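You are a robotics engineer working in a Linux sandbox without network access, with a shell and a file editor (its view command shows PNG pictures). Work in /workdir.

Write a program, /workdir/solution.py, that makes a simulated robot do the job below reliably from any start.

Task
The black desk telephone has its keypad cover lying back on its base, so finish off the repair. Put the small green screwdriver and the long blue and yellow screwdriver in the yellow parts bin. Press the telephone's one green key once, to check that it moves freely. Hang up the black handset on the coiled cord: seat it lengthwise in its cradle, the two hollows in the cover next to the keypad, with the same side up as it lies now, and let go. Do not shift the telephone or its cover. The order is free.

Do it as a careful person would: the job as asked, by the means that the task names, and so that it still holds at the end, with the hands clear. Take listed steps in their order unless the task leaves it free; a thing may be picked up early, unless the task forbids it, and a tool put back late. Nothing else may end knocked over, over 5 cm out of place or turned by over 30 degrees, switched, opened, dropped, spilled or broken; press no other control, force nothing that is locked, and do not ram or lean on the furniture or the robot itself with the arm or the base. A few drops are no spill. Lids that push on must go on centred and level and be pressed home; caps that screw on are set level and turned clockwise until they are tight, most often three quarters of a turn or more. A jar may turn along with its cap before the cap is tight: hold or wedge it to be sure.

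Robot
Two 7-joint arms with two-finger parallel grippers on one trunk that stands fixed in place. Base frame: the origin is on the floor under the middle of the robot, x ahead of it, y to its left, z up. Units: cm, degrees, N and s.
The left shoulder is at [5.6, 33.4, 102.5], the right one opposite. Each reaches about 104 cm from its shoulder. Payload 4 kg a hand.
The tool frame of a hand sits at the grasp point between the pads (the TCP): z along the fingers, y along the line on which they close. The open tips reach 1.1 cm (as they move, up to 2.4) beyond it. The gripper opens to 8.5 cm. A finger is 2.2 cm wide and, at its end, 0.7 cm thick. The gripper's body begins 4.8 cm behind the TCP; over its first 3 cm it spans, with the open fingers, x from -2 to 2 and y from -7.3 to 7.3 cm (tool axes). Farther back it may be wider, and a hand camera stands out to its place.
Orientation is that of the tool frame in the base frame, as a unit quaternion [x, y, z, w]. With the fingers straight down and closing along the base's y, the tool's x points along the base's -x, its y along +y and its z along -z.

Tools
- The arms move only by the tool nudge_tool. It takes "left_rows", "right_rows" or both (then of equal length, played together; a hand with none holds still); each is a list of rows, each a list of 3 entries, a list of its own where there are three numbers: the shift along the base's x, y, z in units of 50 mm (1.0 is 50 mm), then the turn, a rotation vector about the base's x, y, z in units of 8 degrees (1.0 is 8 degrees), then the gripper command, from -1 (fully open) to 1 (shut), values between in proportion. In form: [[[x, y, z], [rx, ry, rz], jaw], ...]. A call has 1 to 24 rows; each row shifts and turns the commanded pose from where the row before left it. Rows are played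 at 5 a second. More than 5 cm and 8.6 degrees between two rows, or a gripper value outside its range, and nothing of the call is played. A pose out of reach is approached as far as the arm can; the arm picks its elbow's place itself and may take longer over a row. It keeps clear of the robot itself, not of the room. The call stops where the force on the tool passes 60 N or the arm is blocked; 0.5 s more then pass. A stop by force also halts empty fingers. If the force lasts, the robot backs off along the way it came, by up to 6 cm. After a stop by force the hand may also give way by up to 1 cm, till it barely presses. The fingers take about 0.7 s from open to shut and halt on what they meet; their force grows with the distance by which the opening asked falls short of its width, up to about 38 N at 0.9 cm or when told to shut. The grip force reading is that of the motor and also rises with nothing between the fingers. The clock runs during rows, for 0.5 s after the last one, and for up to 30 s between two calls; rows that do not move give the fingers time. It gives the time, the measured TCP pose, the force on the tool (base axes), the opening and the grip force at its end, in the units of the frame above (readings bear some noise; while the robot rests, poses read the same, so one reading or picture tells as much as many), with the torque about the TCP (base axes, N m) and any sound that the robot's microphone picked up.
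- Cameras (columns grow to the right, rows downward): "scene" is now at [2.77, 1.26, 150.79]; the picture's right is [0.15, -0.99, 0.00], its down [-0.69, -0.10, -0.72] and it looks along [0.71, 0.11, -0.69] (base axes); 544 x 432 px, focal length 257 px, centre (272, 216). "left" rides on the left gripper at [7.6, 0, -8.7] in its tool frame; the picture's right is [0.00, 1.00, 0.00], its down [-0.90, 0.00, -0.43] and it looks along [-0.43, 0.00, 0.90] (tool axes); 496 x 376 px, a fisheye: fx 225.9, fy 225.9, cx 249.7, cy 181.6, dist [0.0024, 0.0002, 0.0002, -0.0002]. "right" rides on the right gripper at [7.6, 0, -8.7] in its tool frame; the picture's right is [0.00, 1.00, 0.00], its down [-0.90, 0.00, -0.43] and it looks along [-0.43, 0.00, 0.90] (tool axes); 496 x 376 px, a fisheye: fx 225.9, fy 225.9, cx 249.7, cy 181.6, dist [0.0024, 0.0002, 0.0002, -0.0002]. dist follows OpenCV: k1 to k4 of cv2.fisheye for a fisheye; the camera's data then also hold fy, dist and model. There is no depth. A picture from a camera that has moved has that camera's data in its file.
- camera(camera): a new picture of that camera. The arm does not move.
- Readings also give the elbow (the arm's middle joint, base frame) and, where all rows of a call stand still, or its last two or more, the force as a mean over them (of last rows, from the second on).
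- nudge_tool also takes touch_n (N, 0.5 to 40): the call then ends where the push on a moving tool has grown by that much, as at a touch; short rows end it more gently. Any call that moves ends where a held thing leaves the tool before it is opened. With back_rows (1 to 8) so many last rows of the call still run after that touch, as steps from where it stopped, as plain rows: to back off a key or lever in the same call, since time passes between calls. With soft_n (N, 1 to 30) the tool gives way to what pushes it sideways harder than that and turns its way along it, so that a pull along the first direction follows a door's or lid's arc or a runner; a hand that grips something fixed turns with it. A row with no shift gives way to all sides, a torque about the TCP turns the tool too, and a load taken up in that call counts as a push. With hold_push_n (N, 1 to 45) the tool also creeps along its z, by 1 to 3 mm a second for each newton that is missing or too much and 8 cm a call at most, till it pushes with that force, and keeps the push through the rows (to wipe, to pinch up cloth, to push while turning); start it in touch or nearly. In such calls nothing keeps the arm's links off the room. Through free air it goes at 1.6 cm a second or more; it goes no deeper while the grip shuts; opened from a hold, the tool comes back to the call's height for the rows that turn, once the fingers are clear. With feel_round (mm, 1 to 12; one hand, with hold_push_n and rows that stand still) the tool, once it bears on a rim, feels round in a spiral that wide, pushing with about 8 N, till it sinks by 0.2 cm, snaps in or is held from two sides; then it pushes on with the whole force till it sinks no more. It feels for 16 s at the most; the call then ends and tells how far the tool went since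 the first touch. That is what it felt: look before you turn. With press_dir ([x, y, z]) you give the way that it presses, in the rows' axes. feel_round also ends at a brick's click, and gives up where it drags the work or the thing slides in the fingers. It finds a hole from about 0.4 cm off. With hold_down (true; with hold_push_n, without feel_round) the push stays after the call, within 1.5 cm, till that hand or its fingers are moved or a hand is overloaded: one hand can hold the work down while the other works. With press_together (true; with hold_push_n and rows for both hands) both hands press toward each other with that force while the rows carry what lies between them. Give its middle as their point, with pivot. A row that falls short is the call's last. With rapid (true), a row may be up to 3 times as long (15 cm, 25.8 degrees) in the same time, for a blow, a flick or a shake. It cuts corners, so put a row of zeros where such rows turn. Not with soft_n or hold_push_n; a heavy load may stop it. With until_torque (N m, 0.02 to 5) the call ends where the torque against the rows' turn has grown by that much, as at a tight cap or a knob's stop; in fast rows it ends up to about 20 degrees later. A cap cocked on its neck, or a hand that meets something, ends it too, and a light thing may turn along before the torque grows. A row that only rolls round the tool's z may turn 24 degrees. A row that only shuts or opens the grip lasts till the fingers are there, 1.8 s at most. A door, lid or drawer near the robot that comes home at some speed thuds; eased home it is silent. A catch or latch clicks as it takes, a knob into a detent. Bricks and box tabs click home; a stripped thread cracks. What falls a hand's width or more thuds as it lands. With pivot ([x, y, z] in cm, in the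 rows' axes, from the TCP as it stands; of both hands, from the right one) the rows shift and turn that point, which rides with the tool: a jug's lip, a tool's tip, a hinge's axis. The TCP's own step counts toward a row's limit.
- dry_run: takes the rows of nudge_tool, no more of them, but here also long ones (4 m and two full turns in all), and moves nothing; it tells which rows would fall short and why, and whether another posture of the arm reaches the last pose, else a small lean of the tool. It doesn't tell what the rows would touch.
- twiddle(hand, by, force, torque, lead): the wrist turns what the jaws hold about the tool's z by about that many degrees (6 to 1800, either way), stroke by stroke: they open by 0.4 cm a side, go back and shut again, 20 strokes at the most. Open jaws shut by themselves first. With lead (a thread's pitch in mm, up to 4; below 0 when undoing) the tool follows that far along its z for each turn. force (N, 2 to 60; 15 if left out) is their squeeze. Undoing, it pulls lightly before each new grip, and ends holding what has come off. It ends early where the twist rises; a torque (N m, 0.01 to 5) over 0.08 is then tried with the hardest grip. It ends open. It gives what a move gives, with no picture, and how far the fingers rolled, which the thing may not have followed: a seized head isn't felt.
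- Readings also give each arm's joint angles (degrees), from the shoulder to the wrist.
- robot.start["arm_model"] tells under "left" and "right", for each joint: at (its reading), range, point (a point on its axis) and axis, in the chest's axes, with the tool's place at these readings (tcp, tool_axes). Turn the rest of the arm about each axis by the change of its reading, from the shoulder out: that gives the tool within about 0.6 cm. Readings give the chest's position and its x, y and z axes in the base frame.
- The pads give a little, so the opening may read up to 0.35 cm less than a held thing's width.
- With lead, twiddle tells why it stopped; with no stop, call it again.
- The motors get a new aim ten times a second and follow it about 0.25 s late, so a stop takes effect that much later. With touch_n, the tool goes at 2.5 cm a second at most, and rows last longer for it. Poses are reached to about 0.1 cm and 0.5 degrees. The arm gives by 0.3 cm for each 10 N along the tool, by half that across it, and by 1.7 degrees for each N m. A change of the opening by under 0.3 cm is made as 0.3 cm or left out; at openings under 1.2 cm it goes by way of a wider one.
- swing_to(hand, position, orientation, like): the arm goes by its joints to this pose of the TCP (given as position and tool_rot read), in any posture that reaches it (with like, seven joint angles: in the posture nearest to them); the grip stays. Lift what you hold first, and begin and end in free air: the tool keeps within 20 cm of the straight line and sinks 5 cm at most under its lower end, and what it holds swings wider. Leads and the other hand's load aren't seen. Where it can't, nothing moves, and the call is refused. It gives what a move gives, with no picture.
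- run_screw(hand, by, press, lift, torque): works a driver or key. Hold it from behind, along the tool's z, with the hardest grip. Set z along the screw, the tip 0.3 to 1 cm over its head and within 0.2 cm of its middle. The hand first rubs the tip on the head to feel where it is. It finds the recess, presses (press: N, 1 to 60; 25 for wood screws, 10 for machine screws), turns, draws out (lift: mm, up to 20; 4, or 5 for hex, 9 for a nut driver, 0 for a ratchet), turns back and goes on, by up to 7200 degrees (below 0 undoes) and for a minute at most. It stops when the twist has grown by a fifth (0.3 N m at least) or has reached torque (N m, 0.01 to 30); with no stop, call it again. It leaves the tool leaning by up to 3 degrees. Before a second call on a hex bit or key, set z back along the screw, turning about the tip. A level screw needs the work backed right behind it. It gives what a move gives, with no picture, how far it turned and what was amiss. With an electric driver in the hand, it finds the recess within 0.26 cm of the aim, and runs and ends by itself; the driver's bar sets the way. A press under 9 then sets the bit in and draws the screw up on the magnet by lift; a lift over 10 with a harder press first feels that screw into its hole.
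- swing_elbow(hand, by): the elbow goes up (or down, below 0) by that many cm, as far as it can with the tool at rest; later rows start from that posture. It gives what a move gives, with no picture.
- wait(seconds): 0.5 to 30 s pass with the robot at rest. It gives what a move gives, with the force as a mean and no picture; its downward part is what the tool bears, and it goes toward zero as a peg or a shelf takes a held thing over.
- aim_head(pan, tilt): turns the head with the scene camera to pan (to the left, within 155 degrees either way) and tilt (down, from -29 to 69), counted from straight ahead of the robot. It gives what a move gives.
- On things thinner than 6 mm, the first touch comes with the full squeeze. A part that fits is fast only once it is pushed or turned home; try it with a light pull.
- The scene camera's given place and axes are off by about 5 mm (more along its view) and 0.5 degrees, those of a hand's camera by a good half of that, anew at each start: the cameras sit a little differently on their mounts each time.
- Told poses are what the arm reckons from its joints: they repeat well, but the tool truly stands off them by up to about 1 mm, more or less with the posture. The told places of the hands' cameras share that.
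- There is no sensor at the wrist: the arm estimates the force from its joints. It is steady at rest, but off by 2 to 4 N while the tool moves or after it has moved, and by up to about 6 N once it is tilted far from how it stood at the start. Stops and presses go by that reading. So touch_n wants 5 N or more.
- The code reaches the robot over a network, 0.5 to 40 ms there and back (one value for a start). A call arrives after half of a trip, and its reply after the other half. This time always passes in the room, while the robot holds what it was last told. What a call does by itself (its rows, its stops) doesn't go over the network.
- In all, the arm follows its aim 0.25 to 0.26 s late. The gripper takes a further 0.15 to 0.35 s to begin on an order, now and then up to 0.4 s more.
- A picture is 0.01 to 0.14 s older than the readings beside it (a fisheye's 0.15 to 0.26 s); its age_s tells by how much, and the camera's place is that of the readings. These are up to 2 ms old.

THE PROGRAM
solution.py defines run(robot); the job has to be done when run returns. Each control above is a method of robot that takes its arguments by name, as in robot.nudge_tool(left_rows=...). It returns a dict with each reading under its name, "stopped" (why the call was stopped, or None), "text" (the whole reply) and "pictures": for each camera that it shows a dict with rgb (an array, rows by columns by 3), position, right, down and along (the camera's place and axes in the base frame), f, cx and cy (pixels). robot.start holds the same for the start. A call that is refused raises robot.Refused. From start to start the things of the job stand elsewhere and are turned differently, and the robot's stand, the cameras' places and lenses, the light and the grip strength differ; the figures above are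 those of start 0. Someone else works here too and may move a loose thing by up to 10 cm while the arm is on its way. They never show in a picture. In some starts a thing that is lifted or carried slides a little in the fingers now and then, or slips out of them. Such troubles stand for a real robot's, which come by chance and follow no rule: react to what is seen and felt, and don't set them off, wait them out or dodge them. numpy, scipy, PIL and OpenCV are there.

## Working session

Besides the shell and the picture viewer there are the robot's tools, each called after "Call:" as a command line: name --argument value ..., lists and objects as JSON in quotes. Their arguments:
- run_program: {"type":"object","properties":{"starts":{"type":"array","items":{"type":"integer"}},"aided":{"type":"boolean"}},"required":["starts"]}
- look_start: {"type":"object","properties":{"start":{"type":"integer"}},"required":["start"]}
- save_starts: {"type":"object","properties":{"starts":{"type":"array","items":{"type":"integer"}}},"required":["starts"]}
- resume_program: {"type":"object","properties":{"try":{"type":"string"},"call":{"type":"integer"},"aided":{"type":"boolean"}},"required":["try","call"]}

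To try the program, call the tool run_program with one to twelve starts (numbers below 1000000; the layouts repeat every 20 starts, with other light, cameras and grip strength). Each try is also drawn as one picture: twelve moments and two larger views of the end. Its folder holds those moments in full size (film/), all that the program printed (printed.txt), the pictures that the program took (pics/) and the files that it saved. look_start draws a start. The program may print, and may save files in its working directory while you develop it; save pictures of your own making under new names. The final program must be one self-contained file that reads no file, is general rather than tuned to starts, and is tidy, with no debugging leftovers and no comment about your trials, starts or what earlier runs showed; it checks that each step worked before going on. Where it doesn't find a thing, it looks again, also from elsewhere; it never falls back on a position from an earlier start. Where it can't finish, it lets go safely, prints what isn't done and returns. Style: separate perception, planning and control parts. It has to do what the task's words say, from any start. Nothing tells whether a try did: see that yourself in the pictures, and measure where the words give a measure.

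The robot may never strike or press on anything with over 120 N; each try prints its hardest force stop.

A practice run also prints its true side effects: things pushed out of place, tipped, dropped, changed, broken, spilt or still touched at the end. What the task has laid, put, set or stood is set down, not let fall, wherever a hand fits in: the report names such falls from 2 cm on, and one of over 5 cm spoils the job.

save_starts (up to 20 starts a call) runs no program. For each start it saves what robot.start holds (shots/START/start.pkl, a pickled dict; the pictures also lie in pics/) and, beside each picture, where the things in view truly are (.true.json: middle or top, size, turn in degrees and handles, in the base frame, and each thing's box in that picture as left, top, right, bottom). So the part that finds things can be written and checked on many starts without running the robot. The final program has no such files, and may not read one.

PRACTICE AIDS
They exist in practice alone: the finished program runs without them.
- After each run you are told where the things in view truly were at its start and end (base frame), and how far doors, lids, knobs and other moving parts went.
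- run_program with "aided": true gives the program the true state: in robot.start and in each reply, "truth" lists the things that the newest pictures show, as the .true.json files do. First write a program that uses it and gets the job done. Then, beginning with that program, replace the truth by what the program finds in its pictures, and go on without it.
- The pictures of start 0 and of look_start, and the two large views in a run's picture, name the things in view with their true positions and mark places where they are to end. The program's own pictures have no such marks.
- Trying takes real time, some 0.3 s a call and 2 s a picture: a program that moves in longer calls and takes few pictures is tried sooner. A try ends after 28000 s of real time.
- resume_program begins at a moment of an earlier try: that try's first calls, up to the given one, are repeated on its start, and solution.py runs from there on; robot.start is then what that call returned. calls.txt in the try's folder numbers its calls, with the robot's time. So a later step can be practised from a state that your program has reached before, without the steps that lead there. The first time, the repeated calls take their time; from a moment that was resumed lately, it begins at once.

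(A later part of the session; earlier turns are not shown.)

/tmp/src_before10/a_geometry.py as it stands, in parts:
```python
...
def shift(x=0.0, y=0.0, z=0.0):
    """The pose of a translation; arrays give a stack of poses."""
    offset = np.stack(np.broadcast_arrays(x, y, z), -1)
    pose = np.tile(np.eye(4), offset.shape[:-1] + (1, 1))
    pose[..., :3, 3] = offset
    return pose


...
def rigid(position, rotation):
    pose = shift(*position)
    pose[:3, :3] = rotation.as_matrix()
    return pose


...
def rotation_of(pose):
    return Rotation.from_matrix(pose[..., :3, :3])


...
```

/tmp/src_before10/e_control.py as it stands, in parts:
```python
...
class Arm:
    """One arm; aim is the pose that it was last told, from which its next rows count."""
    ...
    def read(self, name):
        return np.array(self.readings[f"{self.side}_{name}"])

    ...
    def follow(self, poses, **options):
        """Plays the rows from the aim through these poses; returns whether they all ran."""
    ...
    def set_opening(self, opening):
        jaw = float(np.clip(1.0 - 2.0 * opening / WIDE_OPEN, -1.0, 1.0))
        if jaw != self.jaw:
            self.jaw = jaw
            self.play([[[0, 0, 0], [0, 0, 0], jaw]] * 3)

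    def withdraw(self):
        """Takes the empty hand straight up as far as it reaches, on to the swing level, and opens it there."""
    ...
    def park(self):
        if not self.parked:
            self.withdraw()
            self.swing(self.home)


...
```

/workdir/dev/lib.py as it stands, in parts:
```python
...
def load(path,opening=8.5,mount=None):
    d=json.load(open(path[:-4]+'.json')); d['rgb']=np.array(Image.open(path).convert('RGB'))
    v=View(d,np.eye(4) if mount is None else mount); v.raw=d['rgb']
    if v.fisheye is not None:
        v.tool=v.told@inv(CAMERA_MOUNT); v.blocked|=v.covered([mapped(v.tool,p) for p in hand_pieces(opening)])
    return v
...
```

```bash
cd /workdir && head -20 runs/033_start88/printed.txt | cut -c1-220; cat > solution.py <<'E'
def run(robot):
    r = robot.wait(seconds=1.0)
    print(r['text'][:300])
E
```

```text
[468.7] start: l [49.75, -6.64, 81.55] F [-1.3, 1.4, 0.1] T [-0.29, -0.27, 0.06] w 4.44 None []
      truth {'name': 'telephone handset', 'centre': [49.8, -6.7, 79.8], 'size': [4.9, 19.2, 4.0], 'yaw': -45.0, 'tilt': 5, 'foot_top_z': [77.0, 82.6]}
      truth {'name': 'handset cradle', 'top': [49.8, -6.3, 77.7], 'size': [5.4, 19.8], 'yaw': -45.0}
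      truth {'name': 'telephone cover', 'centre': [54.4, -9.2, 78.0], 'size': [17.8, 18.4, 3.1], 'yaw': -45.0, 'tilt': 0, 'foot_top_z': [76.4, 79.5]}
      truth {'name': 'telephone handset', 'centre': [49.8, -6.7, 79.8], 'size': [4.9, 19.2, 4.0], 'yaw': -45.0, 'tilt': 5, 'foot_top_z': [77.0, 82.6]}
      truth {'name': 'handset cradle', 'top': [49.8, -6.3, 77.7], 'size': [5.4, 19.8], 'yaw': -45.0}
      truth {'name': 'telephone cover', 'centre': [54.4, -9.2, 78.0], 'size': [17.8, 18.4, 3.1], 'yaw': -45.0, 'tilt': 0, 'foot_top_z': [76.4, 79.5]}
[471.9] down 0.1: l [49.78, -6.62, 81.45] F [-1.1, 1.2, 0.9] T [-0.24, -0.29, 0.03] w 4.44 None []
[473.0] down 0.2: l [49.78, -6.63, 81.45] F [-1.4, 1.2, 3.0] T [-0.21, -0.27, 0.08] w 4.44 None []
[474.1] down 0.3: l [49.78, -6.63, 81.45] F [-1.9, 1.5, 4.6] T [-0.19, -0.25, 0.09] w 4.44 None []
[475.2] down 0.4: l [49.79, -6.64, 81.44] F [-2.0, 1.7, 6.4] T [-0.17, -0.18, 0.06] w 4.44 None []
[476.3] down 0.5: l [49.8, -6.65, 81.44] F [-2.6, 2.2, 8.0] T [-0.17, -0.17, 0.05] w 4.44 None []
[477.4] down 0.6: l [49.81, -6.66, 81.44] F [-2.9, 2.2, 9.4] T [-0.14, -0.16, 0.04] w 4.44 None []
[478.5] down 0.7: l [49.81, -6.67, 81.44] F [-3.1, 1.5, 10.6] T [-0.13, -0.19, 0.06] w 4.44 None []
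      truth {'name': 'telephone handset', 'centre': [49.9, -6.7, 79.7], 'size': [4.9, 19.2, 4.0], 'yaw': -45.0, 'tilt': 5, 'foot_top_z': [76.8, 82.5]}
      truth {'name': 'handset cradle', 'top': [49.8, -6.3, 77.7], 'size': [5.4, 19.8], 'yaw': -45.0}
      truth {'name': 'telephone cover', 'centre': [54.4, -9.2, 78.0], 'size': [17.8, 18.4, 3.1], 'yaw': -45.0, 'tilt': 0, 'foot_top_z': [76.4, 79.5]}
      truth {'name': 'telephone handset', 'centre': [49.9, -6.7, 79.7], 'size': [4.9, 19.2, 4.0], 'yaw': -45.0, 'tilt': 5, 'foot_top_z': [76.8, 82.5]}
      truth {'name': 'handset cradle', 'top': [49.8, -6.3, 77.7], 'size': [5.4, 19.8], 'yaw': -45.0}
      truth {'name': 'telephone cover', 'centre': [54.4, -9.2, 78.0], 'size': [17.8, 18.4, 3.1], 'yaw': -45.0, 'tilt': 0, 'foot_top_z': [76.4, 79.5]}
```

Call:
resume_program --try "032_start88" --call 190 --aided false

```text
start 88: the program ran to its end; ended at 486 s after 1 calls; force stops 0; side effects: none; picture: runs/034_start88/film.png
truly, at the start (base frame, cm): green screwdriver middle [69.3, 7.6, 75.6], turned 33.0 degrees; parts bin middle [56.9, 25.8, 81.2], turned -45.0 degrees; blue screwdriver middle [66.0, -14.7, 75.9], turned -141.0 degrees; speaker key middle [54.2, -18.4, 78.2], slid to -0.0 (shut 0.0, open 0.2); telephone handset middle [37.2, 10.6, 77.0], turned 166.0 degrees; handset cradle top [49.8, -6.3, 77.7], turned -45.0 degrees; coiled cord middle [42.7, 14.0, 75.5]; star key middle [49.2, -13.5, 78.2], slid to -0.0 (shut 0.0, open 0.2); hook switch middle [54.7, -1.4, 78.6], slid to -0.0 (shut 0.0, open 0.6); seven key middle [50.5, -12.2, 78.3], slid to -0.0 (shut 0.0, open 0.2); four key middle [51.8, -10.9, 78.5], slid to -0.0 (shut 0.0, open 0.2); zero key middle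 [50.8, -15.1, 78.2], slid to -0.0 (shut 0.0, open 0.2); eight key middle [52.1, -13.8, 78.3], slid to -0.0 (shut 0.0, open 0.2); one key middle [53.1, -9.7, 78.7], slid to -0.0 (shut 0.0, open 0.2); five key middle [53.4, -12.5, 78.5], slid to -0.0 (shut 0.0, open 0.2); hash key middle [52.4, -16.7, 78.2], slid to -0.0 (shut 0.0, open 0.2)
truly, at the end (base frame, cm): green screwdriver middle [55.9, 21.5, 76.0], turned 11.0 degrees; parts bin middle [56.9, 25.8, 81.2], turned -45.0 degrees; blue screwdriver middle [57.6, 26.5, 76.3], turned 14.0 degrees; speaker key middle [54.2, -18.3, 78.2], slid to -0.0 (shut 0.0, open 0.2); telephone handset middle [49.8, -6.7, 79.7], turned -44.0 degrees; handset cradle top [49.8, -6.3, 77.7], turned -45.0 degrees
truly, parts that move: speaker key slides from 0 (shut) to 2 (open) mm: -0 at the start, -0 to -0 on the way, -0 at the end; star key slides from 0 (shut) to 2 (open) mm: -0 at the start, -0 to -0 on the way, -0 at the end; hook switch slides from 0 (shut) to 6 (open) mm: -0 at the start, -0 to -0 on the way, -0 at the end; seven key slides from 0 (shut) to 2 (open) mm: -0 at the start, -0 to -0 on the way, -0 at the end; four key slides from 0 (shut) to 2 (open) mm: -0 at the start, -0 to -0 on the way, -0 at the end; zero key slides from 0 (shut) to 2 (open) mm: -0 at the start, -0 to -0 on the way, -0 at the end; eight key slides from 0 (shut) to 2 (open) mm: -0 at the start, -0 to -0 on the way, -0 at the end; one key slides from 0 (shut) to 2 (open) mm: -0 at the start, -0 to -0 on the way, -0 at the end
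clock: 485.8
left_position: [25.99, 25.97, 118.04]
left_tool_rot: [1.0, 0.002, 0.001, 0.001]
left_wrist_force: [-1.5, 2.2, -0.5]
left_mean force: [-1.49, 2.16, -0.66]
left_torque: [-0.38, -0.24, 0.1]
left_grip_width: 8.52
left_gripper_force: 0.0
left_joint angles: [20.1, -13.6, 0.8, 93.3, 0.1, 100.1
```

Call:
resume_program --try "032_start88" --call 190 --aided true

```text
start 88: the program ran to its end; ended at 486 s after 1 calls; force stops 0; side effects: none; picture: runs/035_start88/film.png
truly, at the start (base frame, cm): green screwdriver middle [69.3, 7.6, 75.6], turned 33.0 degrees; parts bin middle [56.9, 25.8, 81.2], turned -45.0 degrees; blue screwdriver middle [66.0, -14.7, 75.9], turned -141.0 degrees; speaker key middle [54.2, -18.4, 78.2], slid to -0.0 (shut 0.0, open 0.2); telephone handset middle [37.2, 10.6, 77.0], turned 166.0 degrees; handset cradle top [49.8, -6.3, 77.7], turned -45.0 degrees; coiled cord middle [42.7, 14.0, 75.5]; star key middle [49.2, -13.5, 78.2], slid to -0.0 (shut 0.0, open 0.2); hook switch middle [54.7, -1.4, 78.6], slid to -0.0 (shut 0.0, open 0.6); seven key middle [50.5, -12.2, 78.3], slid to -0.0 (shut 0.0, open 0.2); four key middle [51.8, -10.9, 78.5], slid to -0.0 (shut 0.0, open 0.2); zero key middle [50.8, -15.1, 78.2], slid to -0.0 (shut 0.0, open 0.2); eight key middle [52.1, -13.8, 78.3], slid to -0.0 (shut 0.0, open 0.2); one key middle [53.1, -9.7, 78.7], slid to -0.0 (shut 0.0, open 0.2); five key middle [53.4, -12.5, 78.5], slid to -0.0 (shut 0.0, open 0.2); hash key middle [52.4, -16.7, 78.2], slid to -0.0 (shut 0.0, open 0.2)
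truly, at the end (base frame, cm): green screwdriver middle [55.9, 21.5, 76.0], turned 11.0 degrees; parts bin middle [56.9, 25.8, 81.2], turned -45.0 degrees; blue screwdriver middle [57.6, 26.5, 76.3], turned 14.0 degrees; speaker key middle [54.2, -18.3, 78.2], slid to -0.0 (shut 0.0, open 0.2); telephone handset middle [49.8, -6.7, 79.7], turned -44.0 degrees; handset cradle top [49.8, -6.3, 77.7], turned -45.0 degrees
truly, parts that move: speaker key slides from 0 (shut) to 2 (open) mm: -0 at the start, -0 to -0 on the way, -0 at the end; star key slides from 0 (shut) to 2 (open) mm: -0 at the start, -0 to -0 on the way, -0 at the end; hook switch slides from 0 (shut) to 6 (open) mm: -0 at the start, -0 to -0 on the way, -0 at the end; seven key slides from 0 (shut) to 2 (open) mm: -0 at the start, -0 to -0 on the way, -0 at the end; four key slides from 0 (shut) to 2 (open) mm: -0 at the start, -0 to -0 on the way, -0 at the end; zero key slides from 0 (shut) to 2 (open) mm: -0 at the start, -0 to -0 on the way, -0 at the end; eight key slides from 0 (shut) to 2 (open) mm: -0 at the start, -0 to -0 on the way, -0 at the end; one key slides from 0 (shut) to 2 (open) mm: -0 at the start, -0 to -0 on the way, -0 at the end
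clock: 485.8
left_position: [25.99, 25.97, 118.04]
left_tool_rot: [1.0, 0.002, 0.001, 0.001]
left_wrist_force: [-1.5, 2.2, -0.5]
left_mean force: [-1.49, 2.16, -0.66]
left_torque: [-0.38, -0.24, 0.1]
left_grip_width: 8.52
left_gripper_force: 0.0
left_joint angles: [20.1, -13.6, 0.8, 93.3, 0.1, 100.1
```

```bash
cd /workdir && cat > solution.py <<'E'
def run(robot):
    for cam in ('scene', 'left'):
        r = robot.camera(camera=cam)
        print([t['name'] for t in r.get('truth', [])])
    r = robot.nudge_tool(left_rows=[[[0,0,0],[0,0,0],-1]])
    print([t['name'] for t in r.get('truth', [])])
E
```

```text
(no output)
```

Call:
resume_program --try "032_start88" --call 186 --aided true

```text
start 88: the program ran to its end; ended at 476 s after 3 calls; force stops 0; side effects: none; picture: runs/036_start88/film.png
truly, at the start (base frame, cm): green screwdriver middle [69.3, 7.6, 75.6], turned 33.0 degrees; parts bin middle [56.9, 25.8, 81.2], turned -45.0 degrees; blue screwdriver middle [66.0, -14.7, 75.9], turned -141.0 degrees; speaker key middle [54.2, -18.4, 78.2], slid to -0.0 (shut 0.0, open 0.2); telephone handset middle [37.2, 10.6, 77.0], turned 166.0 degrees; handset cradle top [49.8, -6.3, 77.7], turned -45.0 degrees; coiled cord middle [42.7, 14.0, 75.5]; star key middle [49.2, -13.5, 78.2], slid to -0.0 (shut 0.0, open 0.2); hook switch middle [54.7, -1.4, 78.6], slid to -0.0 (shut 0.0, open 0.6); seven key middle [50.5, -12.2, 78.3], slid to -0.0 (shut 0.0, open 0.2); four key middle [51.8, -10.9, 78.5], slid to -0.0 (shut 0.0, open 0.2); zero key middle [50.8, -15.1, 78.2], slid to -0.0 (shut 0.0, open 0.2); eight key middle [52.1, -13.8, 78.3], slid to -0.0 (shut 0.0, open 0.2); one key middle [53.1, -9.7, 78.7], slid to -0.0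 (shut 0.0, open 0.2); five key middle [53.4, -12.5, 78.5], slid to -0.0 (shut 0.0, open 0.2); hash key middle [52.4, -16.7, 78.2], slid to -0.0 (shut 0.0, open 0.2)
truly, at the end (base frame, cm): green screwdriver middle [55.9, 21.5, 76.0], turned 11.0 degrees; parts bin middle [56.9, 25.8, 81.2], turned -45.0 degrees; blue screwdriver middle [57.6, 26.5, 76.3], turned 14.0 degrees; speaker key middle [54.2, -18.3, 78.2], slid to -0.0 (shut 0.0, open 0.2); telephone handset middle [49.8, -6.7, 79.7], turned -44.0 degrees; handset cradle top [49.8, -6.3, 77.7], turned -45.0 degrees; one key middle [53.1, -9.6, 78.7], slid to -0.0 (shut 0.0, open 0.2); mute key middle [54.7, -8.4, 78.8], slid to -0.0 (shut 0.0, open 0.2); volume key middle [55.9, -7.2, 79.0], slid to -0.0 (shut 0.0, open 0.2); four key middle [51.8, -10.9, 78.5], slid to -0.0 (shut 0.0, open 0.2); hold key middle [55.9, -9.6, 78.8], slid to -0.0 (shut 0.0, open 0.2); seven key middle [50.5, -12.2, 78.3], slid to -0.0 (shut 0.0, open 0.2); two key middle [54.6, -11.2, 78.7], slid to -0.0 (shut 0.0, open 0.2); exit key middle [57.1, -8.4, 79.0], slid to -0.0 (shut 0.0, open 0.2); five key middle [53.4, -12.5, 78.5], slid to -0.0 (shut 0.0, open 0.2); telephone cover middle [54.4, -9.2, 78.0], turned -45.0 degrees
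truly, parts that move: speaker key slides from 0 (shut) to 2 (open) mm: -0 at the start, -0 to -0 on the way, -0 at the end; star key slides from 0 (shut) to 2 (open) mm: -0 at the start, -0 to -0 on the way, -0 at the end; hook switch slides from 0 (shut) to 6 (open) mm: -0 at the start, -0 to -0 on the way, -0 at the end; seven key slides from 0 (shut) to 2 (open) mm: -0 at the start, -0 to -0 on the way, -0 at the end; four key slides from 0 (shut) to 2 (open) mm: -0 at the start, -0 to -0 on the way, -0 at the end; zero key slides from 0 (shut) to 2 (open) mm: -0 at the start, -0 to -0 on the way, -0 at the end; eight key slides from 0 (shut) to 2 (open) mm: -0 at the start, -0 to -0 on the way, -0 at the end; one key slides from 0 (shut) to 2 (open) mm: -0 at the start, -0 to -0 on the way, -0 at the end
['green screwdriver', 'parts bin', 'blue screwdriver', 'speaker key', 'telephone handset', 'handset cradle', 'one key', 'mute key', 'volume key', 'four key', 'hold key', 'seven key', 'two key', 'exit key', 'five key', 'telephone cover']
['green screwdriver', 'parts bin', 'blue screwdriver', 'speaker key', 'telephone handset', 'handset cradle', 'one key', 'mute key', 'volume key', 'four key', 'hold key', 'seven key', 'two key', 'exit key', 'five key', 'telephone cover']
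['green screwdriver', 'parts bin', 'blue screwdriver', 'speaker key', 'telephone handset', 'handset cradle', 'one key', 'mute key', 'volume key', 'four key', 'hold key', 'seven key', 'two key', 'exit key', 'five key', 'telephone cover']
```

```bash
cd /workdir && for r in 032_start88 033_start88 034_start88 036_start88; do echo $r; ls runs/$r runs/$r/film | tr '\n' ' '; echo; done; grep -n "click" runs/032_start88/log.txt | cut -c1-150
```

```text
032_start88
runs/032_start88: calls.txt film film.png log.txt pics printed.txt solution.py  runs/032_start88/film: 00_0s.png 01_24s.png 02_54s.png 03_76s.png 04_102s.png 05_132s.png 06_173s.png 07_216s.png 08_286s.png 09_342s.png 10_426s.png 11_484s.png 
033_start88
runs/033_start88: calls.txt film film.png pics printed.txt solution.py  runs/033_start88/film: 00_0s.png 01_43s.png 02_60s.png 03_91s.png 04_109s.png 05_155s.png 06_183s.png 07_253s.png 08_305s.png 09_381s.png 10_450s.png 11_495s.png 
034_start88
runs/034_start88: calls.txt film film.png printed.txt solution.py  runs/034_start88/film: 00_468s.png 01_468s.png 02_468s.png 03_468s.png 04_468s.png 05_468s.png 06_486s.png 07_486s.png 08_486s.png 09_486s.png 10_486s.png 11_486s.png 
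036_start88
runs/036_start88: calls.txt film film.png pics printed.txt solution.py  runs/036_start88/film: 00_468s.png 01_468s.png 02_468s.png 03_475s.png 04_475s.png 05_475s.png 06_475s.png 07_475s.png 08_475s.png 09_476s.png 10_476s.png 11_476s.png 
57:    #34 nudge_tool R t=96 rows 3 at [54.24, -18.41, 80.88] F [-0.4, -1.4, 3.2] w 0.00 j3 5 heard: click
357:      #182 nudge_tool L t=468 rows 3 at [49.81, -6.6, 81.72] F [-1.8, 2.5, -0.7] w 4.44 j3 25 heard: click
```

View /workdir/runs/033_start88/film.png

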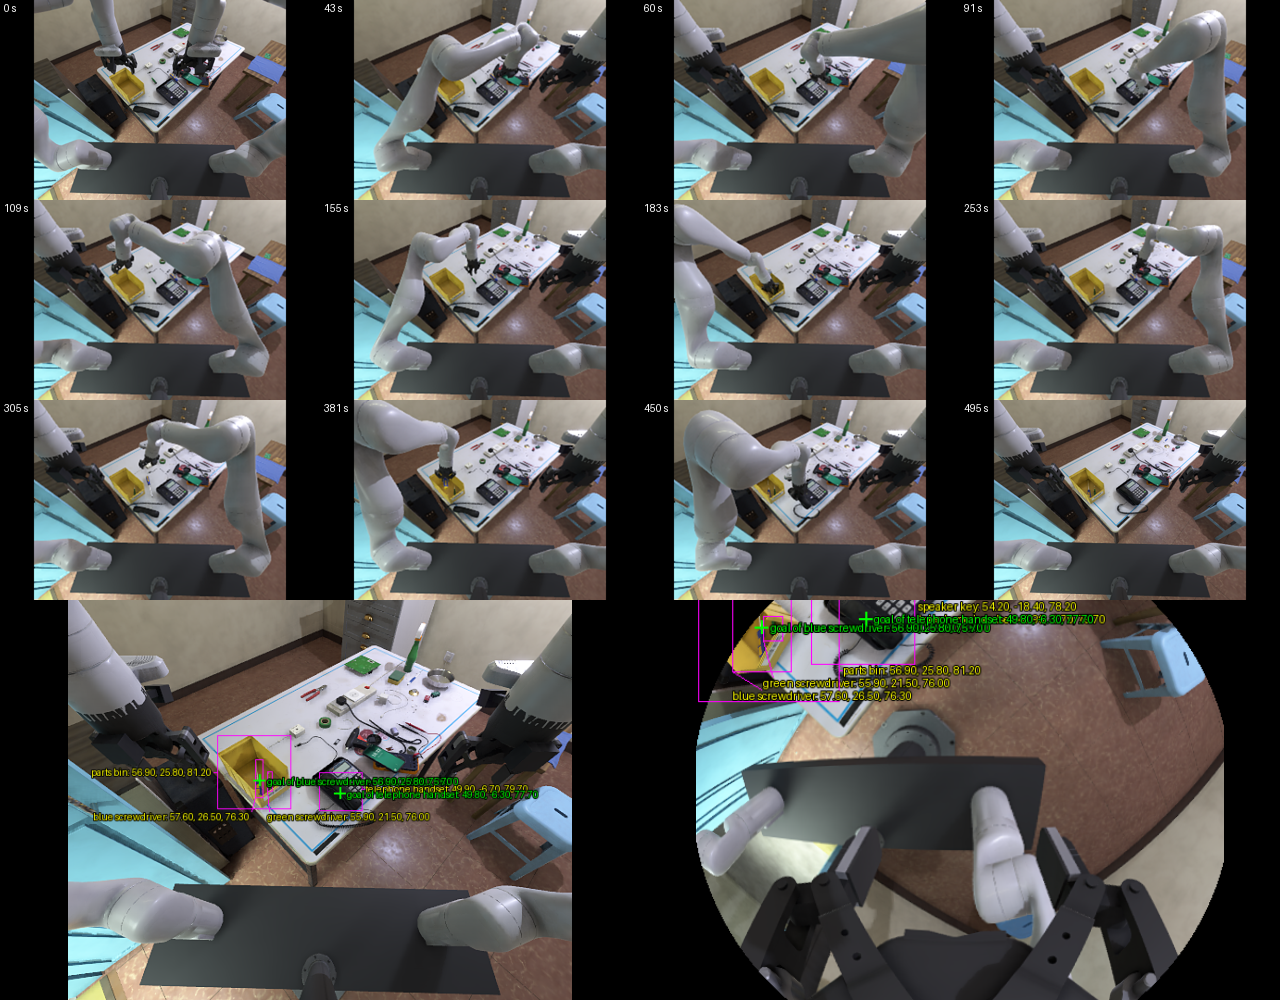

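```bash
cd /workdir && cat > dev/hk2.py <<'E'
def say(arm,tag):
    r=arm.readings; s=arm.side
    print(f"[{r['clock']:.1f}] {tag}:",s[0],r[s+'_position'],'F',r[s+'_wrist_force'],'w',r[s+'_grip_width'],r['stopped'],[l for l in r['text'].split('\n') if 'heard' in l])
    for t in r.get('truth',[]):
        if any(n in t['name'] for n in ('telephone h','hook')): print('      truth',{k:v for k,v in t.items() if k not in('box','size')})
def run(robot):
    import pickle
    rd=dict(robot.start)
    if 'arm_model' not in rd:
        rd['arm_model']=pickle.load(open('/workdir/shots/8/start.pkl','rb'))['arm_model']
    arms={s:Arm(robot,s,rd) for s in('left','right')}
    a=arms['left']; a.jaw=1.0
    say(a,'start')
    a.set_opening(6.05); say(a,'open')
    a.withdraw(); say(a,'up')
    a.park(); say(a,'parked')
    a.readings.update(robot.camera(camera='scene')); say(a,'scene')
E
cat src/[a-e]_*.py dev/hk2.py > solution.py; python -c "import solution"
```

```text
(no output)
```

Call:
resume_program --try "032_start88" --call 183 --aided true

```text
start 88: the program ran to its end; ended at 478 s after 5 calls; force stops 0; side effects: none; picture: runs/037_start88/film.png
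truly, at the start (base frame, cm): green screwdriver middle [69.3, 7.6, 75.6], turned 33.0 degrees; parts bin middle [56.9, 25.8, 81.2], turned -45.0 degrees; blue screwdriver middle [66.0, -14.7, 75.9], turned -141.0 degrees; speaker key middle [54.2, -18.4, 78.2], slid to -0.0 (shut 0.0, open 0.2); telephone handset middle [37.2, 10.6, 77.0], turned 166.0 degrees; handset cradle top [49.8, -6.3, 77.7], turned -45.0 degrees; coiled cord middle [42.7, 14.0, 75.5]; star key middle [49.2, -13.5, 78.2], slid to -0.0 (shut 0.0, open 0.2); hook switch middle [54.7, -1.4, 78.6], slid to -0.0 (shut 0.0, open 0.6); seven key middle [50.5, -12.2, 78.3], slid to -0.0 (shut 0.0, open 0.2); four key middle [51.8, -10.9, 78.5], slid to -0.0 (shut 0.0, open 0.2); zero key middle [50.8, -15.1, 78.2], slid to -0.0 (shut 0.0, open 0.2); eight key middle [52.1, -13.8, 78.3], slid to -0.0 (shut 0.0, open 0.2); one key middle [53.1, -9.7, 78.7], slid to -0.0 (shut 0.0, open 0.2); five key middle [53.4, -12.5, 78.5], slid to -0.0 (shut 0.0, open 0.2); hash key middle [52.4, -16.7, 78.2], slid to -0.0 (shut 0.0, open 0.2)
truly, at the end (base frame, cm): green screwdriver middle [55.9, 21.5, 76.0], turned 11.0 degrees; parts bin middle [56.9, 25.8, 81.2], turned -45.0 degrees; blue screwdriver middle [57.6, 26.5, 76.3], turned 14.0 degrees; speaker key middle [54.2, -18.3, 78.2], slid to -0.0 (shut 0.0, open 0.2); telephone handset middle [49.8, -6.7, 79.7], turned -44.0 degrees; handset cradle top [49.8, -6.3, 77.7], turned -45.0 degrees
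truly, parts that move: speaker key slides from 0 (shut) to 2 (open) mm: -0 at the start, -0 to -0 on the way, -0 at the end; star key slides from 0 (shut) to 2 (open) mm: -0 at the start, -0 to -0 on the way, -0 at the end; hook switch slides from 0 (shut) to 6 (open) mm: -0 at the start, -0 to -0 on the way, -0 at the end; seven key slides from 0 (shut) to 2 (open) mm: -0 at the start, -0 to -0 on the way, -0 at the end; four key slides from 0 (shut) to 2 (open) mm: -0 at the start, -0 to -0 on the way, -0 at the end; zero key slides from 0 (shut) to 2 (open) mm: -0 at the start, -0 to -0 on the way, -0 at the end; eight key slides from 0 (shut) to 2 (open) mm: -0 at the start, -0 to -0 on the way, -0 at the end; one key slides from 0 (shut) to 2 (open) mm: -0 at the start, -0 to -0 on the way, -0 at the end
[468.7] start: l [49.75, -6.64, 81.55] F [-1.3, 1.4, 0.1] w 4.44 None []
      truth {'name': 'telephone handset', 'centre': [49.8, -6.7, 79.8], 'yaw': -45.0, 'tilt': 5, 'foot_top_z': [77.0, 82.6]}
[470.2] open: l [49.76, -6.64, 81.56] F [-0.5, 1.4, 1.1] w 6.04 None []
      truth {'name': 'telephone handset', 'centre': [49.8, -6.7, 79.7], 'yaw': -44.0, 'tilt': 5, 'foot_top_z': [76.8, 82.5]}
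[474.8] up: l [49.82, -6.59, 95.17] F [-2.7, -0.4, -0.6] w 8.52 None []
      truth {'name': 'telephone handset', 'centre': [49.8, -6.7, 79.7], 'yaw': -44.0, 'tilt': 5, 'foot_top_z': [76.8, 82.5]}
[478.3] parked: l [26.01, 26.02, 118.01] F [-1.6, 1.7, 0.6] w 8.52 None []
      truth {'name': 'telephone handset', 'centre': [49.8, -6.7, 79.7], 'yaw': -44.0, 'tilt': 5, 'foot_top_z': [76.8, 82.5]}
[478.3] scene: l [26.01, 26.02, 118.01] F [-1.6, 1.7, 0.6] w 8.52 None []
      truth {'name': 'telephone handset', 'centre': [49.8, -6.7, 79.7], 'yaw': -44.0, 'tilt': 5, 'foot_top_z': [76.8, 82.5]}
```

```bash
cd /workdir && python - <<'E'
s=open('dev/hk2.py').read()
s=s.replace("""    a.set_opening(6.05)""","""    base=rigid((49.81,-6.56,81.51),rotation_of(a.aim)); a.aim=shift(z=2.0)@base
    for d in np.arange(1.6,-0.1,-0.2):
        a.follow([shift(z=d)@base]*3); say(a,f'at {d:.1f}')
    a.set_opening(6.05)""")
open('dev/hk3.py','w').write(s)
E
cat src/[a-e]_*.py dev/hk3.py > solution.py; python -c "import solution"
```

```text
(no output)
```

Call:
resume_program --try "032_start88" --call 174 --aided true

```text
start 88: the program ran to its end; ended at 478 s after 14 calls; force stops 0; side effects: none; picture: runs/038_start88/film.png
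truly, at the start (base frame, cm): green screwdriver middle [69.3, 7.6, 75.6], turned 33.0 degrees; parts bin middle [56.9, 25.8, 81.2], turned -45.0 degrees; blue screwdriver middle [66.0, -14.7, 75.9], turned -141.0 degrees; speaker key middle [54.2, -18.4, 78.2], slid to -0.0 (shut 0.0, open 0.2); telephone handset middle [37.2, 10.6, 77.0], turned 166.0 degrees; handset cradle top [49.8, -6.3, 77.7], turned -45.0 degrees; coiled cord middle [42.7, 14.0, 75.5]; star key middle [49.2, -13.5, 78.2], slid to -0.0 (shut 0.0, open 0.2); hook switch middle [54.7, -1.4, 78.6], slid to -0.0 (shut 0.0, open 0.6); seven key middle [50.5, -12.2, 78.3], slid to -0.0 (shut 0.0, open 0.2); four key middle [51.8, -10.9, 78.5], slid to -0.0 (shut 0.0, open 0.2); zero key middle [50.8, -15.1, 78.2], slid to -0.0 (shut 0.0, open 0.2); eight key middle [52.1, -13.8, 78.3], slid to -0.0 (shut 0.0, open 0.2); one key middle [53.1, -9.7, 78.7], slid to -0.0 (shut 0.0, open 0.2); five key middle [53.4, -12.5, 78.5], slid to -0.0 (shut 0.0, open 0.2); hash key middle [52.4, -16.7, 78.2], slid to -0.0 (shut 0.0, open 0.2)
truly, at the end (base frame, cm): green screwdriver middle [55.9, 21.5, 76.0], turned 11.0 degrees; parts bin middle [56.9, 25.8, 81.2], turned -45.0 degrees; blue screwdriver middle [57.6, 26.5, 76.3], turned 14.0 degrees; speaker key middle [54.2, -18.3, 78.2], slid to -0.0 (shut 0.0, open 0.2); telephone handset middle [49.8, -6.7, 79.7], turned -44.0 degrees; handset cradle top [49.8, -6.3, 77.7], turned -45.0 degrees
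truly, parts that move: speaker key slides from 0 (shut) to 2 (open) mm: -0 at the start, -0 to 1.5 on the way, -0 at the end; star key slides from 0 (shut) to 2 (open) mm: -0 at the start, -0 to -0 on the way, -0 at the end; hook switch slides from 0 (shut) to 6 (open) mm: -0 at the start, -0 to 6 on the way, 6 at the end; seven key slides from 0 (shut) to 2 (open) mm: -0 at the start, -0 to -0 on the way, -0 at the end; four key slides from 0 (shut) to 2 (open) mm: -0 at the start, -0 to -0 on the way, -0 at the end; zero key slides from 0 (shut) to 2 (open) mm: -0 at the start, -0 to -0 on the way, -0 at the end; eight key slides from 0 (shut) to 2 (open) mm: -0 at the start, -0 to -0 on the way, -0 at the end; one key slides from 0 (shut) to 2 (open) mm: -0 at the start, -0 to -0 on the way, -0 at the end
uth {'name': 'hook switch', 'centre': [54.7, -1.4, 78.6], 'handles': [[54.7, -1.4, 78.9]], 'moves': 'slides', 'axis': [0.06, 0.06, -1.0], 'now': -0.0, 'shut_open': [0.0, 0.6]}
[466.5] at 0.4: l [49.81, -6.59, 81.93] F [-2.1, 1.4, -0.1] w 4.44 None []
      truth {'name': 'telephone handset', 'centre': [49.9, -6.6, 80.2], 'yaw': -45.0, 'tilt': 5, 'foot_top_z': [77.4, 83.0]}
      truth {'name': 'hook switch', 'centre': [54.7, -1.4, 78.4], 'handles': [[54.7, -1.4, 78.8]], 'moves': 'slides', 'axis': [0.06, 0.06, -1.0], 'now': 0.17, 'shut_open': [0.0, 0.6]}
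[467.6] at 0.2: l [49.74, -6.61, 81.74] F [-2.5, 1.5, -0.4] w 4.44 None ['heard: click']
      truth {'name': 'telephone handset', 'centre': [49.8, -6.7, 80.0], 'yaw': -45.0, 'tilt': 5, 'foot_top_z': [77.2, 82.8]}
      truth {'name': 'hook switch', 'centre': [54.7, -1.3, 78.2], 'handles': [[54.7, -1.4, 78.6]], 'moves': 'slides', 'axis': [0.06, 0.06, -1.0], 'now': 0.36, 'shut_open': [0.0, 0.6]}
[468.7] at 0.0: l [49.78, -6.65, 81.53] F [-0.8, 0.4, 0.0] w 4.44 None []
      truth {'name': 'telephone handset', 'centre': [49.8, -6.7, 79.7], 'yaw': -45.0, 'tilt': 5, 'foot_top_z': [76.9, 82.6]}
      truth {'name': 'hook switch', 'centre': [54.7, -1.3, 78.0], 'handles': [[54.7, -1.4, 78.4]], 'moves': 'slides', 'axis': [0.06, 0.06, -1.0], 'now': 0.57, 'shut_open': [0.0, 0.6]}
[470.2] open: l [49.78, -6.65, 81.54] F [-0.2, 0.3, 1.1] w 6.04 None []
      truth {'name': 'telephone handset', 'centre': [49.8, -6.7, 79.7], 'yaw': -44.0, 'tilt': 5, 'foot_top_z': [76.8, 82.5]}
      truth {'name': 'hook switch', 'centre': [54.7, -1.3, 78.0], 'handles': [[54.7, -1.3, 78.3]], 'moves': 'slides', 'axis': [0.06, 0.06, -1.0], 'now': 0.6, 'shut_open': [0.0, 0.6]}
[474.8] up: l [49.82, -6.62, 95.21] F [-2.7, -0.3, -0.5] w 8.52 None []
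      truth {'name': 'telephone handset', 'centre': [49.8, -6.7, 79.7], 'yaw': -44.0, 'tilt': 5, 'foot_top_z': [76.8, 82.5]}
      truth {'name': 'hook switch', 'centre': [54.7, -1.3, 78.0], 'handles': [[54.7, -1.3, 78.3]], 'moves': 'slides', 'axis': [0.06, 0.06, -1.0], 'now': 0.6, 'shut_open': [0.0, 0.6]}
[478.3] parked: l [26.05, 26.05, 118.01] F [-2.0, 1.5, 0.4] w 8.52 None []
      truth {'name': 'telephone handset', 'centre': [49.8, -6.7, 79.7], 'yaw': -44.0, 'tilt': 5, 'foot_top_z': [76.8, 82.5]}
[478.3] scene: l [26.05, 26.05, 118.01] F [-2.0, 1.5, 0.4] w 8.52 None []
      truth {'name': 'telephone handset', 'centre': [49.8, -6.7, 79.7], 'yaw': -44.0, 'tilt': 5, 'foot_top_z': [76.8, 82.5]}
```

```bash
cd /workdir && dev/build.sh final && md5sum solution.py && cat src/a_geometry.py src/b_shapes.py
```

```text
1880 solution.py
5885bf6327fa0cd581beede12e0eac6d  solution.py
"""Finish the telephone repair: press the green key, stow both screwdrivers, hang up the handset.

The parts, in order: geometry, shapes, perception, planning, control and the job itself.
Lengths are in cm, angles in degrees, and a pose is a 4 x 4 matrix in the robot's base frame.
"""
import contextlib
import copy
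import itertools
from dataclasses import dataclass
from functools import lru_cache

import cv2
import numpy as np
from numpy.linalg import inv, norm
from scipy import ndimage
from scipy.optimize import least_squares
from scipy.spatial import Delaunay
from scipy.spatial.transform import Rotation

# ======================================================================================
# Geometry
# ======================================================================================


def shift(x=0.0, y=0.0, z=0.0):
    """The pose of a translation; arrays give a stack of poses."""
    offset = np.stack(np.broadcast_arrays(x, y, z), -1)
    pose = np.tile(np.eye(4), offset.shape[:-1] + (1, 1))
    pose[..., :3, 3] = offset
    return pose


def turn(axis, degrees):
    """The pose of a rotation about "x", "y" or "z"; an array gives a stack of poses."""
    i, j = {"x": (1, 2), "y": (2, 0), "z": (0, 1)}[axis]
    angle = np.radians(degrees)
    pose = np.tile(np.eye(4), np.shape(angle) + (1, 1))
    pose[..., i, i] = pose[..., j, j] = np.cos(angle)
    pose[..., j, i], pose[..., i, j] = np.sin(angle), -np.sin(angle)
    return pose


def rigid(position, rotation):
    pose = shift(*position)
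    pose[:3, :3] = rotation.as_matrix()
    return pose


def twist(values):
    """The pose of three shifts and a rotation vector."""
    return rigid(values[:3], Rotation.from_rotvec(values[3:], degrees=True))


def origin(pose):
    return pose[..., :3, 3]


def rotation_of(pose):
    return Rotation.from_matrix(pose[..., :3, :3])


def heading(pose):
    return np.degrees(np.arctan2(pose[..., 1, 0], pose[..., 0, 0]))


def mapped(pose, points):
    """Rows of points, taken from the frame of each pose to the frame around it."""
    return np.asarray(points, float) @ np.swapaxes(pose[..., :3, :3], -1, -2) + pose[..., None, :3, 3]


def apart(a, b):
    """The distance and the angle between two poses."""
    return norm(origin(a) - origin(b)), np.degrees(rotation_of(inv(a) @ b).magnitude())


def within(a, b, distance, angle):
    return bool(np.less(apart(a, b), (distance, angle)).all())


def wrapped(degrees):
    return (degrees + 180.0) % 360.0 - 180.0


def combinations(*choices):
    """Every combination of the choices, as one flat array for each."""
    return [grid.ravel() for grid in np.meshgrid(*choices, indexing="ij")]


def along_line(corners, step=1.0):
    """Points at most a step apart on the line through the corners."""
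    corners = np.asarray(corners, float)
    pieces = [np.linspace(a, b, int(norm(b - a) / step) + 1, endpoint=False)
              for a, b in zip(corners, corners[1:])]
    return np.vstack(pieces + [corners[-1:]])


def tool_pose(position, yaw, lean=0.0, roll=0.0):
    """Fingers down, the camera's side toward yaw, the tips swung toward that side by lean."""
    return shift(*position) @ turn("z", yaw) @ turn("x", roll) @ turn("y", -lean) @ turn("x", 180.0)


# ======================================================================================
# Shapes: what the hand and the things look like, each in its own frame
# ======================================================================================

TABLE = 75.0
WIDE_OPEN = 8.5
CAMERA_MOUNT = shift(7.6, 0.0, -8.7) @ turn("y", -25.5) @ turn("z", 90.0)


def finger_reach(opening):
    """How far the tips stand beyond the TCP."""
    return np.sqrt(5.75 ** 2 - (opening / 2 - 0.57) ** 2) - 3.3


def finger_outline(opening):
    """Corners (half thickness, y, z) along a finger's outside, from its pad to the palm."""
    pad, tip = opening / 2, finger_reach(opening)
    swing = np.radians(40.06) - np.arcsin((pad - 0.57) / 5.75)
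    knuckle_y = 3.81 + 3.15 * np.cos(swing) + 0.41 * np.sin(swing)
    knuckle_z = -8.35 + 3.15 * np.sin(swing) - 0.41 * np.cos(swing)
    return np.array([(1.1, pad, tip), (1.1, pad + 0.75, tip), (1.1, pad + 0.8, tip - 2.6),
                     (1.5, pad + 3.15, tip - 4.7), (1.5, knuckle_y, knuckle_z + 0.4),
                     (1.5, knuckle_y, knuckle_z - 0.5), (1.5, 3.75, -9.3)])


def mirrored(points, sides=(1, -1)):
    return np.vstack([np.asarray(points) * (x, y, 1) for y in sides for x in (1, -1)])


@lru_cache(maxsize=None)
def hand_points(opening):
    """Points on the edges of the fingers, palm, wrist and cameras."""
    ring = np.radians(np.arange(0, 91, 30))
    rings = [np.c_[radius * np.cos(ring), radius * np.sin(ring), np.full(len(ring), z)]
             for radius, z in ((3.75, -9.5), (3.75, -12.0), (4.7, -14.0), (4.7, -17.0), (4.7, -21.0))]
    boxes = [(6.6, 1.5, -9.6), (9.2, 1.5, -8.3), (10.2, 1.5, -10.4), (5.0, 1.5, -10.5),
             (-5.4, 2.0, -8.1), (-5.4, 2.0, -12.2), (-2.8, 2.0, -8.1), (7.5, 4.5, -14.0), (7.5, 4.5, -17.0)]
    return np.vstack([mirrored(along_line(finger_outline(opening), 1.2)), mirrored(np.vstack(rings)),
                      boxes, np.multiply(boxes, (1, -1, 1))])


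def hand_pieces(opening):
    """The corners of convex pieces that cover what a hand's camera sees of its own hand."""
    outline = finger_outline(opening)
    _, pad, tip = outline[0]
    finger = (np.vstack([outline[:3], (1.1, pad, tip - 3.9)]),
              np.vstack([outline[2:], (1.95, pad + 0.1, tip - 4.1), (1.95, 0.7, -8.3)]))
    palm = mirrored([(2.0, 3.0, -5.7), (3.75, 3.75, -9.3)])
    return [mirrored(piece, (side,)) for piece in finger for side in (1, -1)] + [palm]


def corners_of(box):
    """The corners of a box, which is given by its lowest and its highest one."""
    return np.array(list(itertools.product(*np.transpose(box))))


def pieces_of(solid, pose):
    return [mapped(pose, corners_of(box)) for box in solid.boxes]


def middle_of(solid, pose):
    return origin(pose @ solid.middle)


@dataclass(eq=False)
class Shape:
    """A loose thing as a union of balls (x, y, z, radius), long in x.

    grips gives the places on that axis where it may be taken, the best first, and its width there.
    """
    name: str
    colour: str
    body: np.ndarray
    width: float
    grips: dict
    rest_height: float
    droop: float

    @property
    def middle(self):
        return shift(self.body[:, 0].mean())

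    @property
    def parts(self):
        return [self.body]

    @property
    def boxes(self):
        return [((part[:, :3] - part[:, 3:]).min(0), (part[:, :3] + part[:, 3:]).max(0)) for part in self.parts]

    @property
    def edges(self):
        """Points on the long edges of the boxes around it."""
        return np.vstack([along_line(ends, 2.0) for box in self.boxes for ends in zip(*np.split(corners_of(box), 2))])

    def lying(self, x, y, yaw, floor=TABLE):
        return shift(x, y, floor + self.rest_height) @ turn("z", yaw) @ turn("y", self.droop)

    def gaps(self, pose, eye, rays):
        """By how much each ray from the eye misses what has the thing's colour; negative where it hits."""
        centres = mapped(pose, self.body[:, :3]) - eye
        return (np.sqrt(np.maximum((centres ** 2).sum(1) - (rays @ centres.T) ** 2, 0)) - self.body[:, 3]).min(1)


@dataclass(eq=False)
class Screwdriver(Shape):
    """The body is the handle, whose cap and inlays have the trim colour; x runs toward the tip."""
    trim: str
    cap_edge: float
    shaft: np.ndarray

    @property
    def parts(self):
        return [self.body, self.shaft]

    @property
    def rod(self):
        """A few of its balls, from end to end."""
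        return np.vstack([self.body[::4], self.shaft[::-5]])

    def gaps(self, pose, eye, rays):
        start, ways = mapped(inv(pose), [eye])[0], rays @ pose[:3, :3]
        across = norm(ways[:, 1:], axis=1)
        nearest = -(ways[:, 1:] @ start[1:]) / across
        depth = np.sqrt(np.maximum(self.body[0, 3] ** 2 + nearest ** 2 - start[1:] @ start[1:], 0))
        into_cap = (self.cap_edge - start[0]) * across - (nearest - depth) * ways[:, 0]
        return np.maximum(super().gaps(pose, eye, rays), into_cap)


def turned_profile(*profile):
    """Balls that fill a round part, from pairs (x, radius)."""
    x, radius = along_line(profile, 0.35).T
    return np.c_[x, 0 * x, 0 * x, radius]


def rounded_bar(radius, *sections):
    """Balls that fill a bar with rounded edges, from sections (x, half width, top, bottom)."""
    return np.array([(x, y, z, radius) for x, half, top, bottom in along_line(sections, 0.8)
                     for y in np.linspace(radius - half, half - radius, 5)
                     for z in np.linspace(top - radius, bottom + radius, 1 + int(top - bottom > 2.2 * radius))])


BLUE = Screwdriver("blue screwdriver", "blue",
                   turned_profile((-9.6, 1.38), (-8.0, 1.34), (-5.5, 1.18), (-3.6, 0.96), (-2.54, 1.12)),
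                   width=2.7, grips={-5.7: 2.7, -3.6: 2.2, -6.5: 2.75, -7.3: 2.8, 2.5: 0.6, 5.0: 0.6, 7.5: 0.6},
                   rest_height=0.9, droop=3.0, trim="yellow", cap_edge=-9.95,
                   shaft=turned_profile((-1.4, 0.3), (10.7, 0.3)))
GREEN = Screwdriver("green screwdriver", "green",
                    turned_profile((-5.25, 0.77), (-0.4, 0.77), (0.7, 0.5), (1.36, 0.53)),
                    width=1.55, grips=dict.fromkeys((-2.2, -1.2, -3.2, -4.2), 1.55), rest_height=0.63, droop=3.0,
                    trim="dark", cap_edge=-5.2, shaft=turned_profile((1.8, 0.15), (5.8, 0.15)))

# The handset's frame is in the middle of its bar; x runs toward the earpiece.
HANDSET = Shape("handset", "dark",
                rounded_bar(0.95, (-8.67, 2.03, -0.45, -2.57), (-7.45, 2.22, -0.05, -3.0), (-5.3, 2.24, 0.1, -2.8),
                            (-3.55, 2.13, 0.55, -1.35), (0.0, 2.1, 1.0, -0.9), (3.15, 2.18, 0.72, -1.4),
                            (5.0, 2.32, 0.36, -3.0), (7.75, 2.42, -0.23, -3.0), (8.62, 2.14, -0.42, -2.56)),
                width=4.4, grips={0.0: 4.4}, rest_height=3.0, droop=0.0)


class Bin:
    """The bin's frame is on the table under its middle; y runs from its low front to its back."""
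    name, colour, middle = "parts bin", "yellow", np.eye(4)
    HEIGHT, FRONT_HEIGHT, FLOOR = 12.5, 6.5, 0.3
    INNER_X, INNER_Y, LEDGE_Y = 6.95, 11.1, 10.2
    body = mirrored([(7.15, 11.3, 0.0), (7.5, 11.65, HEIGHT)])
    boxes = [((-7.5, -11.75, 0.0), (7.5, 11.75, HEIGHT))]
    # The walls as a hand inside meets them: the sides, the back with its ledge, the front and its two posts.
    walls = [((-30.0, -12.0, 0.0), (-7.1, 30.0, HEIGHT)), ((7.1, -12.0, 0.0), (30.0, 30.0, HEIGHT)),
             ((-30.0, LEDGE_Y, 0.0), (30.0, 30.0, HEIGHT)), ((-30.0, -30.0, 0.0), (30.0, -INNER_Y, FRONT_HEIGHT)),
             ((-30.0, -30.0, 0.0), (-5.0, -INNER_Y, HEIGHT)), ((5.0, -30.0, 0.0), (30.0, -INNER_Y, HEIGHT))]

    def encloses(self, point):
        return abs(point[0]) < self.INNER_X + 0.2 and abs(point[1]) < self.INNER_Y + 0.2

    def gaps(self, pose, eye, rays):
        corners = mapped(pose, self.body) - eye
        normals = np.array([np.cross(a, b) for a, b in itertools.permutations(corners, 2)])
        normals /= norm(normals, axis=1, keepdims=True)
        outward = normals[(normals @ corners.T < 1e-6).all(1)]
        return (rays @ outward.T).max(1) * norm(corners, axis=1).mean()


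class Phone:
    """The telephone's frame is on the table under its cover's middle; y runs from the keys to the display."""
    name, middle = "telephone", np.eye(4)
    KEY_PLANE = shift(z=3.97) @ turn("x", 5.0)
    KEY_TRAVEL = 0.3
    # Each key's x, y, width and length in that plane; the green one comes first.
    KEYS = np.array([(6.31, -6.6, 1.93, 1.06)]
                    + [(x, y, 1.75, 1.27) for x in (-0.66, 1.57, 3.8) for y in (-6.7, -4.87, -3.03, -1.19)]
                    + [(6.31, y, 1.5, 0.82) for y in (-4.92, -3.59, -2.27, -0.94)])
    GREEN_KEY = KEY_PLANE @ shift(*KEYS[0, :2])
    KEYPAD = KEY_PLANE @ shift(3.0, -3.8)
    # What a thing on the cover rests on, and the pose of the handset in the cradle's two hollows.
    COVER = shift(z=3.2) @ turn("x", 5.0)
    CRADLE = shift(-5.3, -1.15, 2.8) @ turn("x", 5.0) @ turn("z", 90.0) @ shift(z=HANDSET.rest_height)
    boxes = [((-8.75, -8.9, 0.0), (8.75, 9.1, 3.7)), ((-8.2, 1.5, 0.0), (8.2, 8.8, 4.5)),
             ((-1.6, -3.0, 0.0), (8.2, 1.5, 4.1)), ((-8.8, -7.0, 0.0), (9.0, 11.4, 3.4))]

    def encloses(self, point):
        return abs(point[0]) < 10.0 and abs(point[1]) < 11.0


BIN, PHONE = Bin(), Phone()
```

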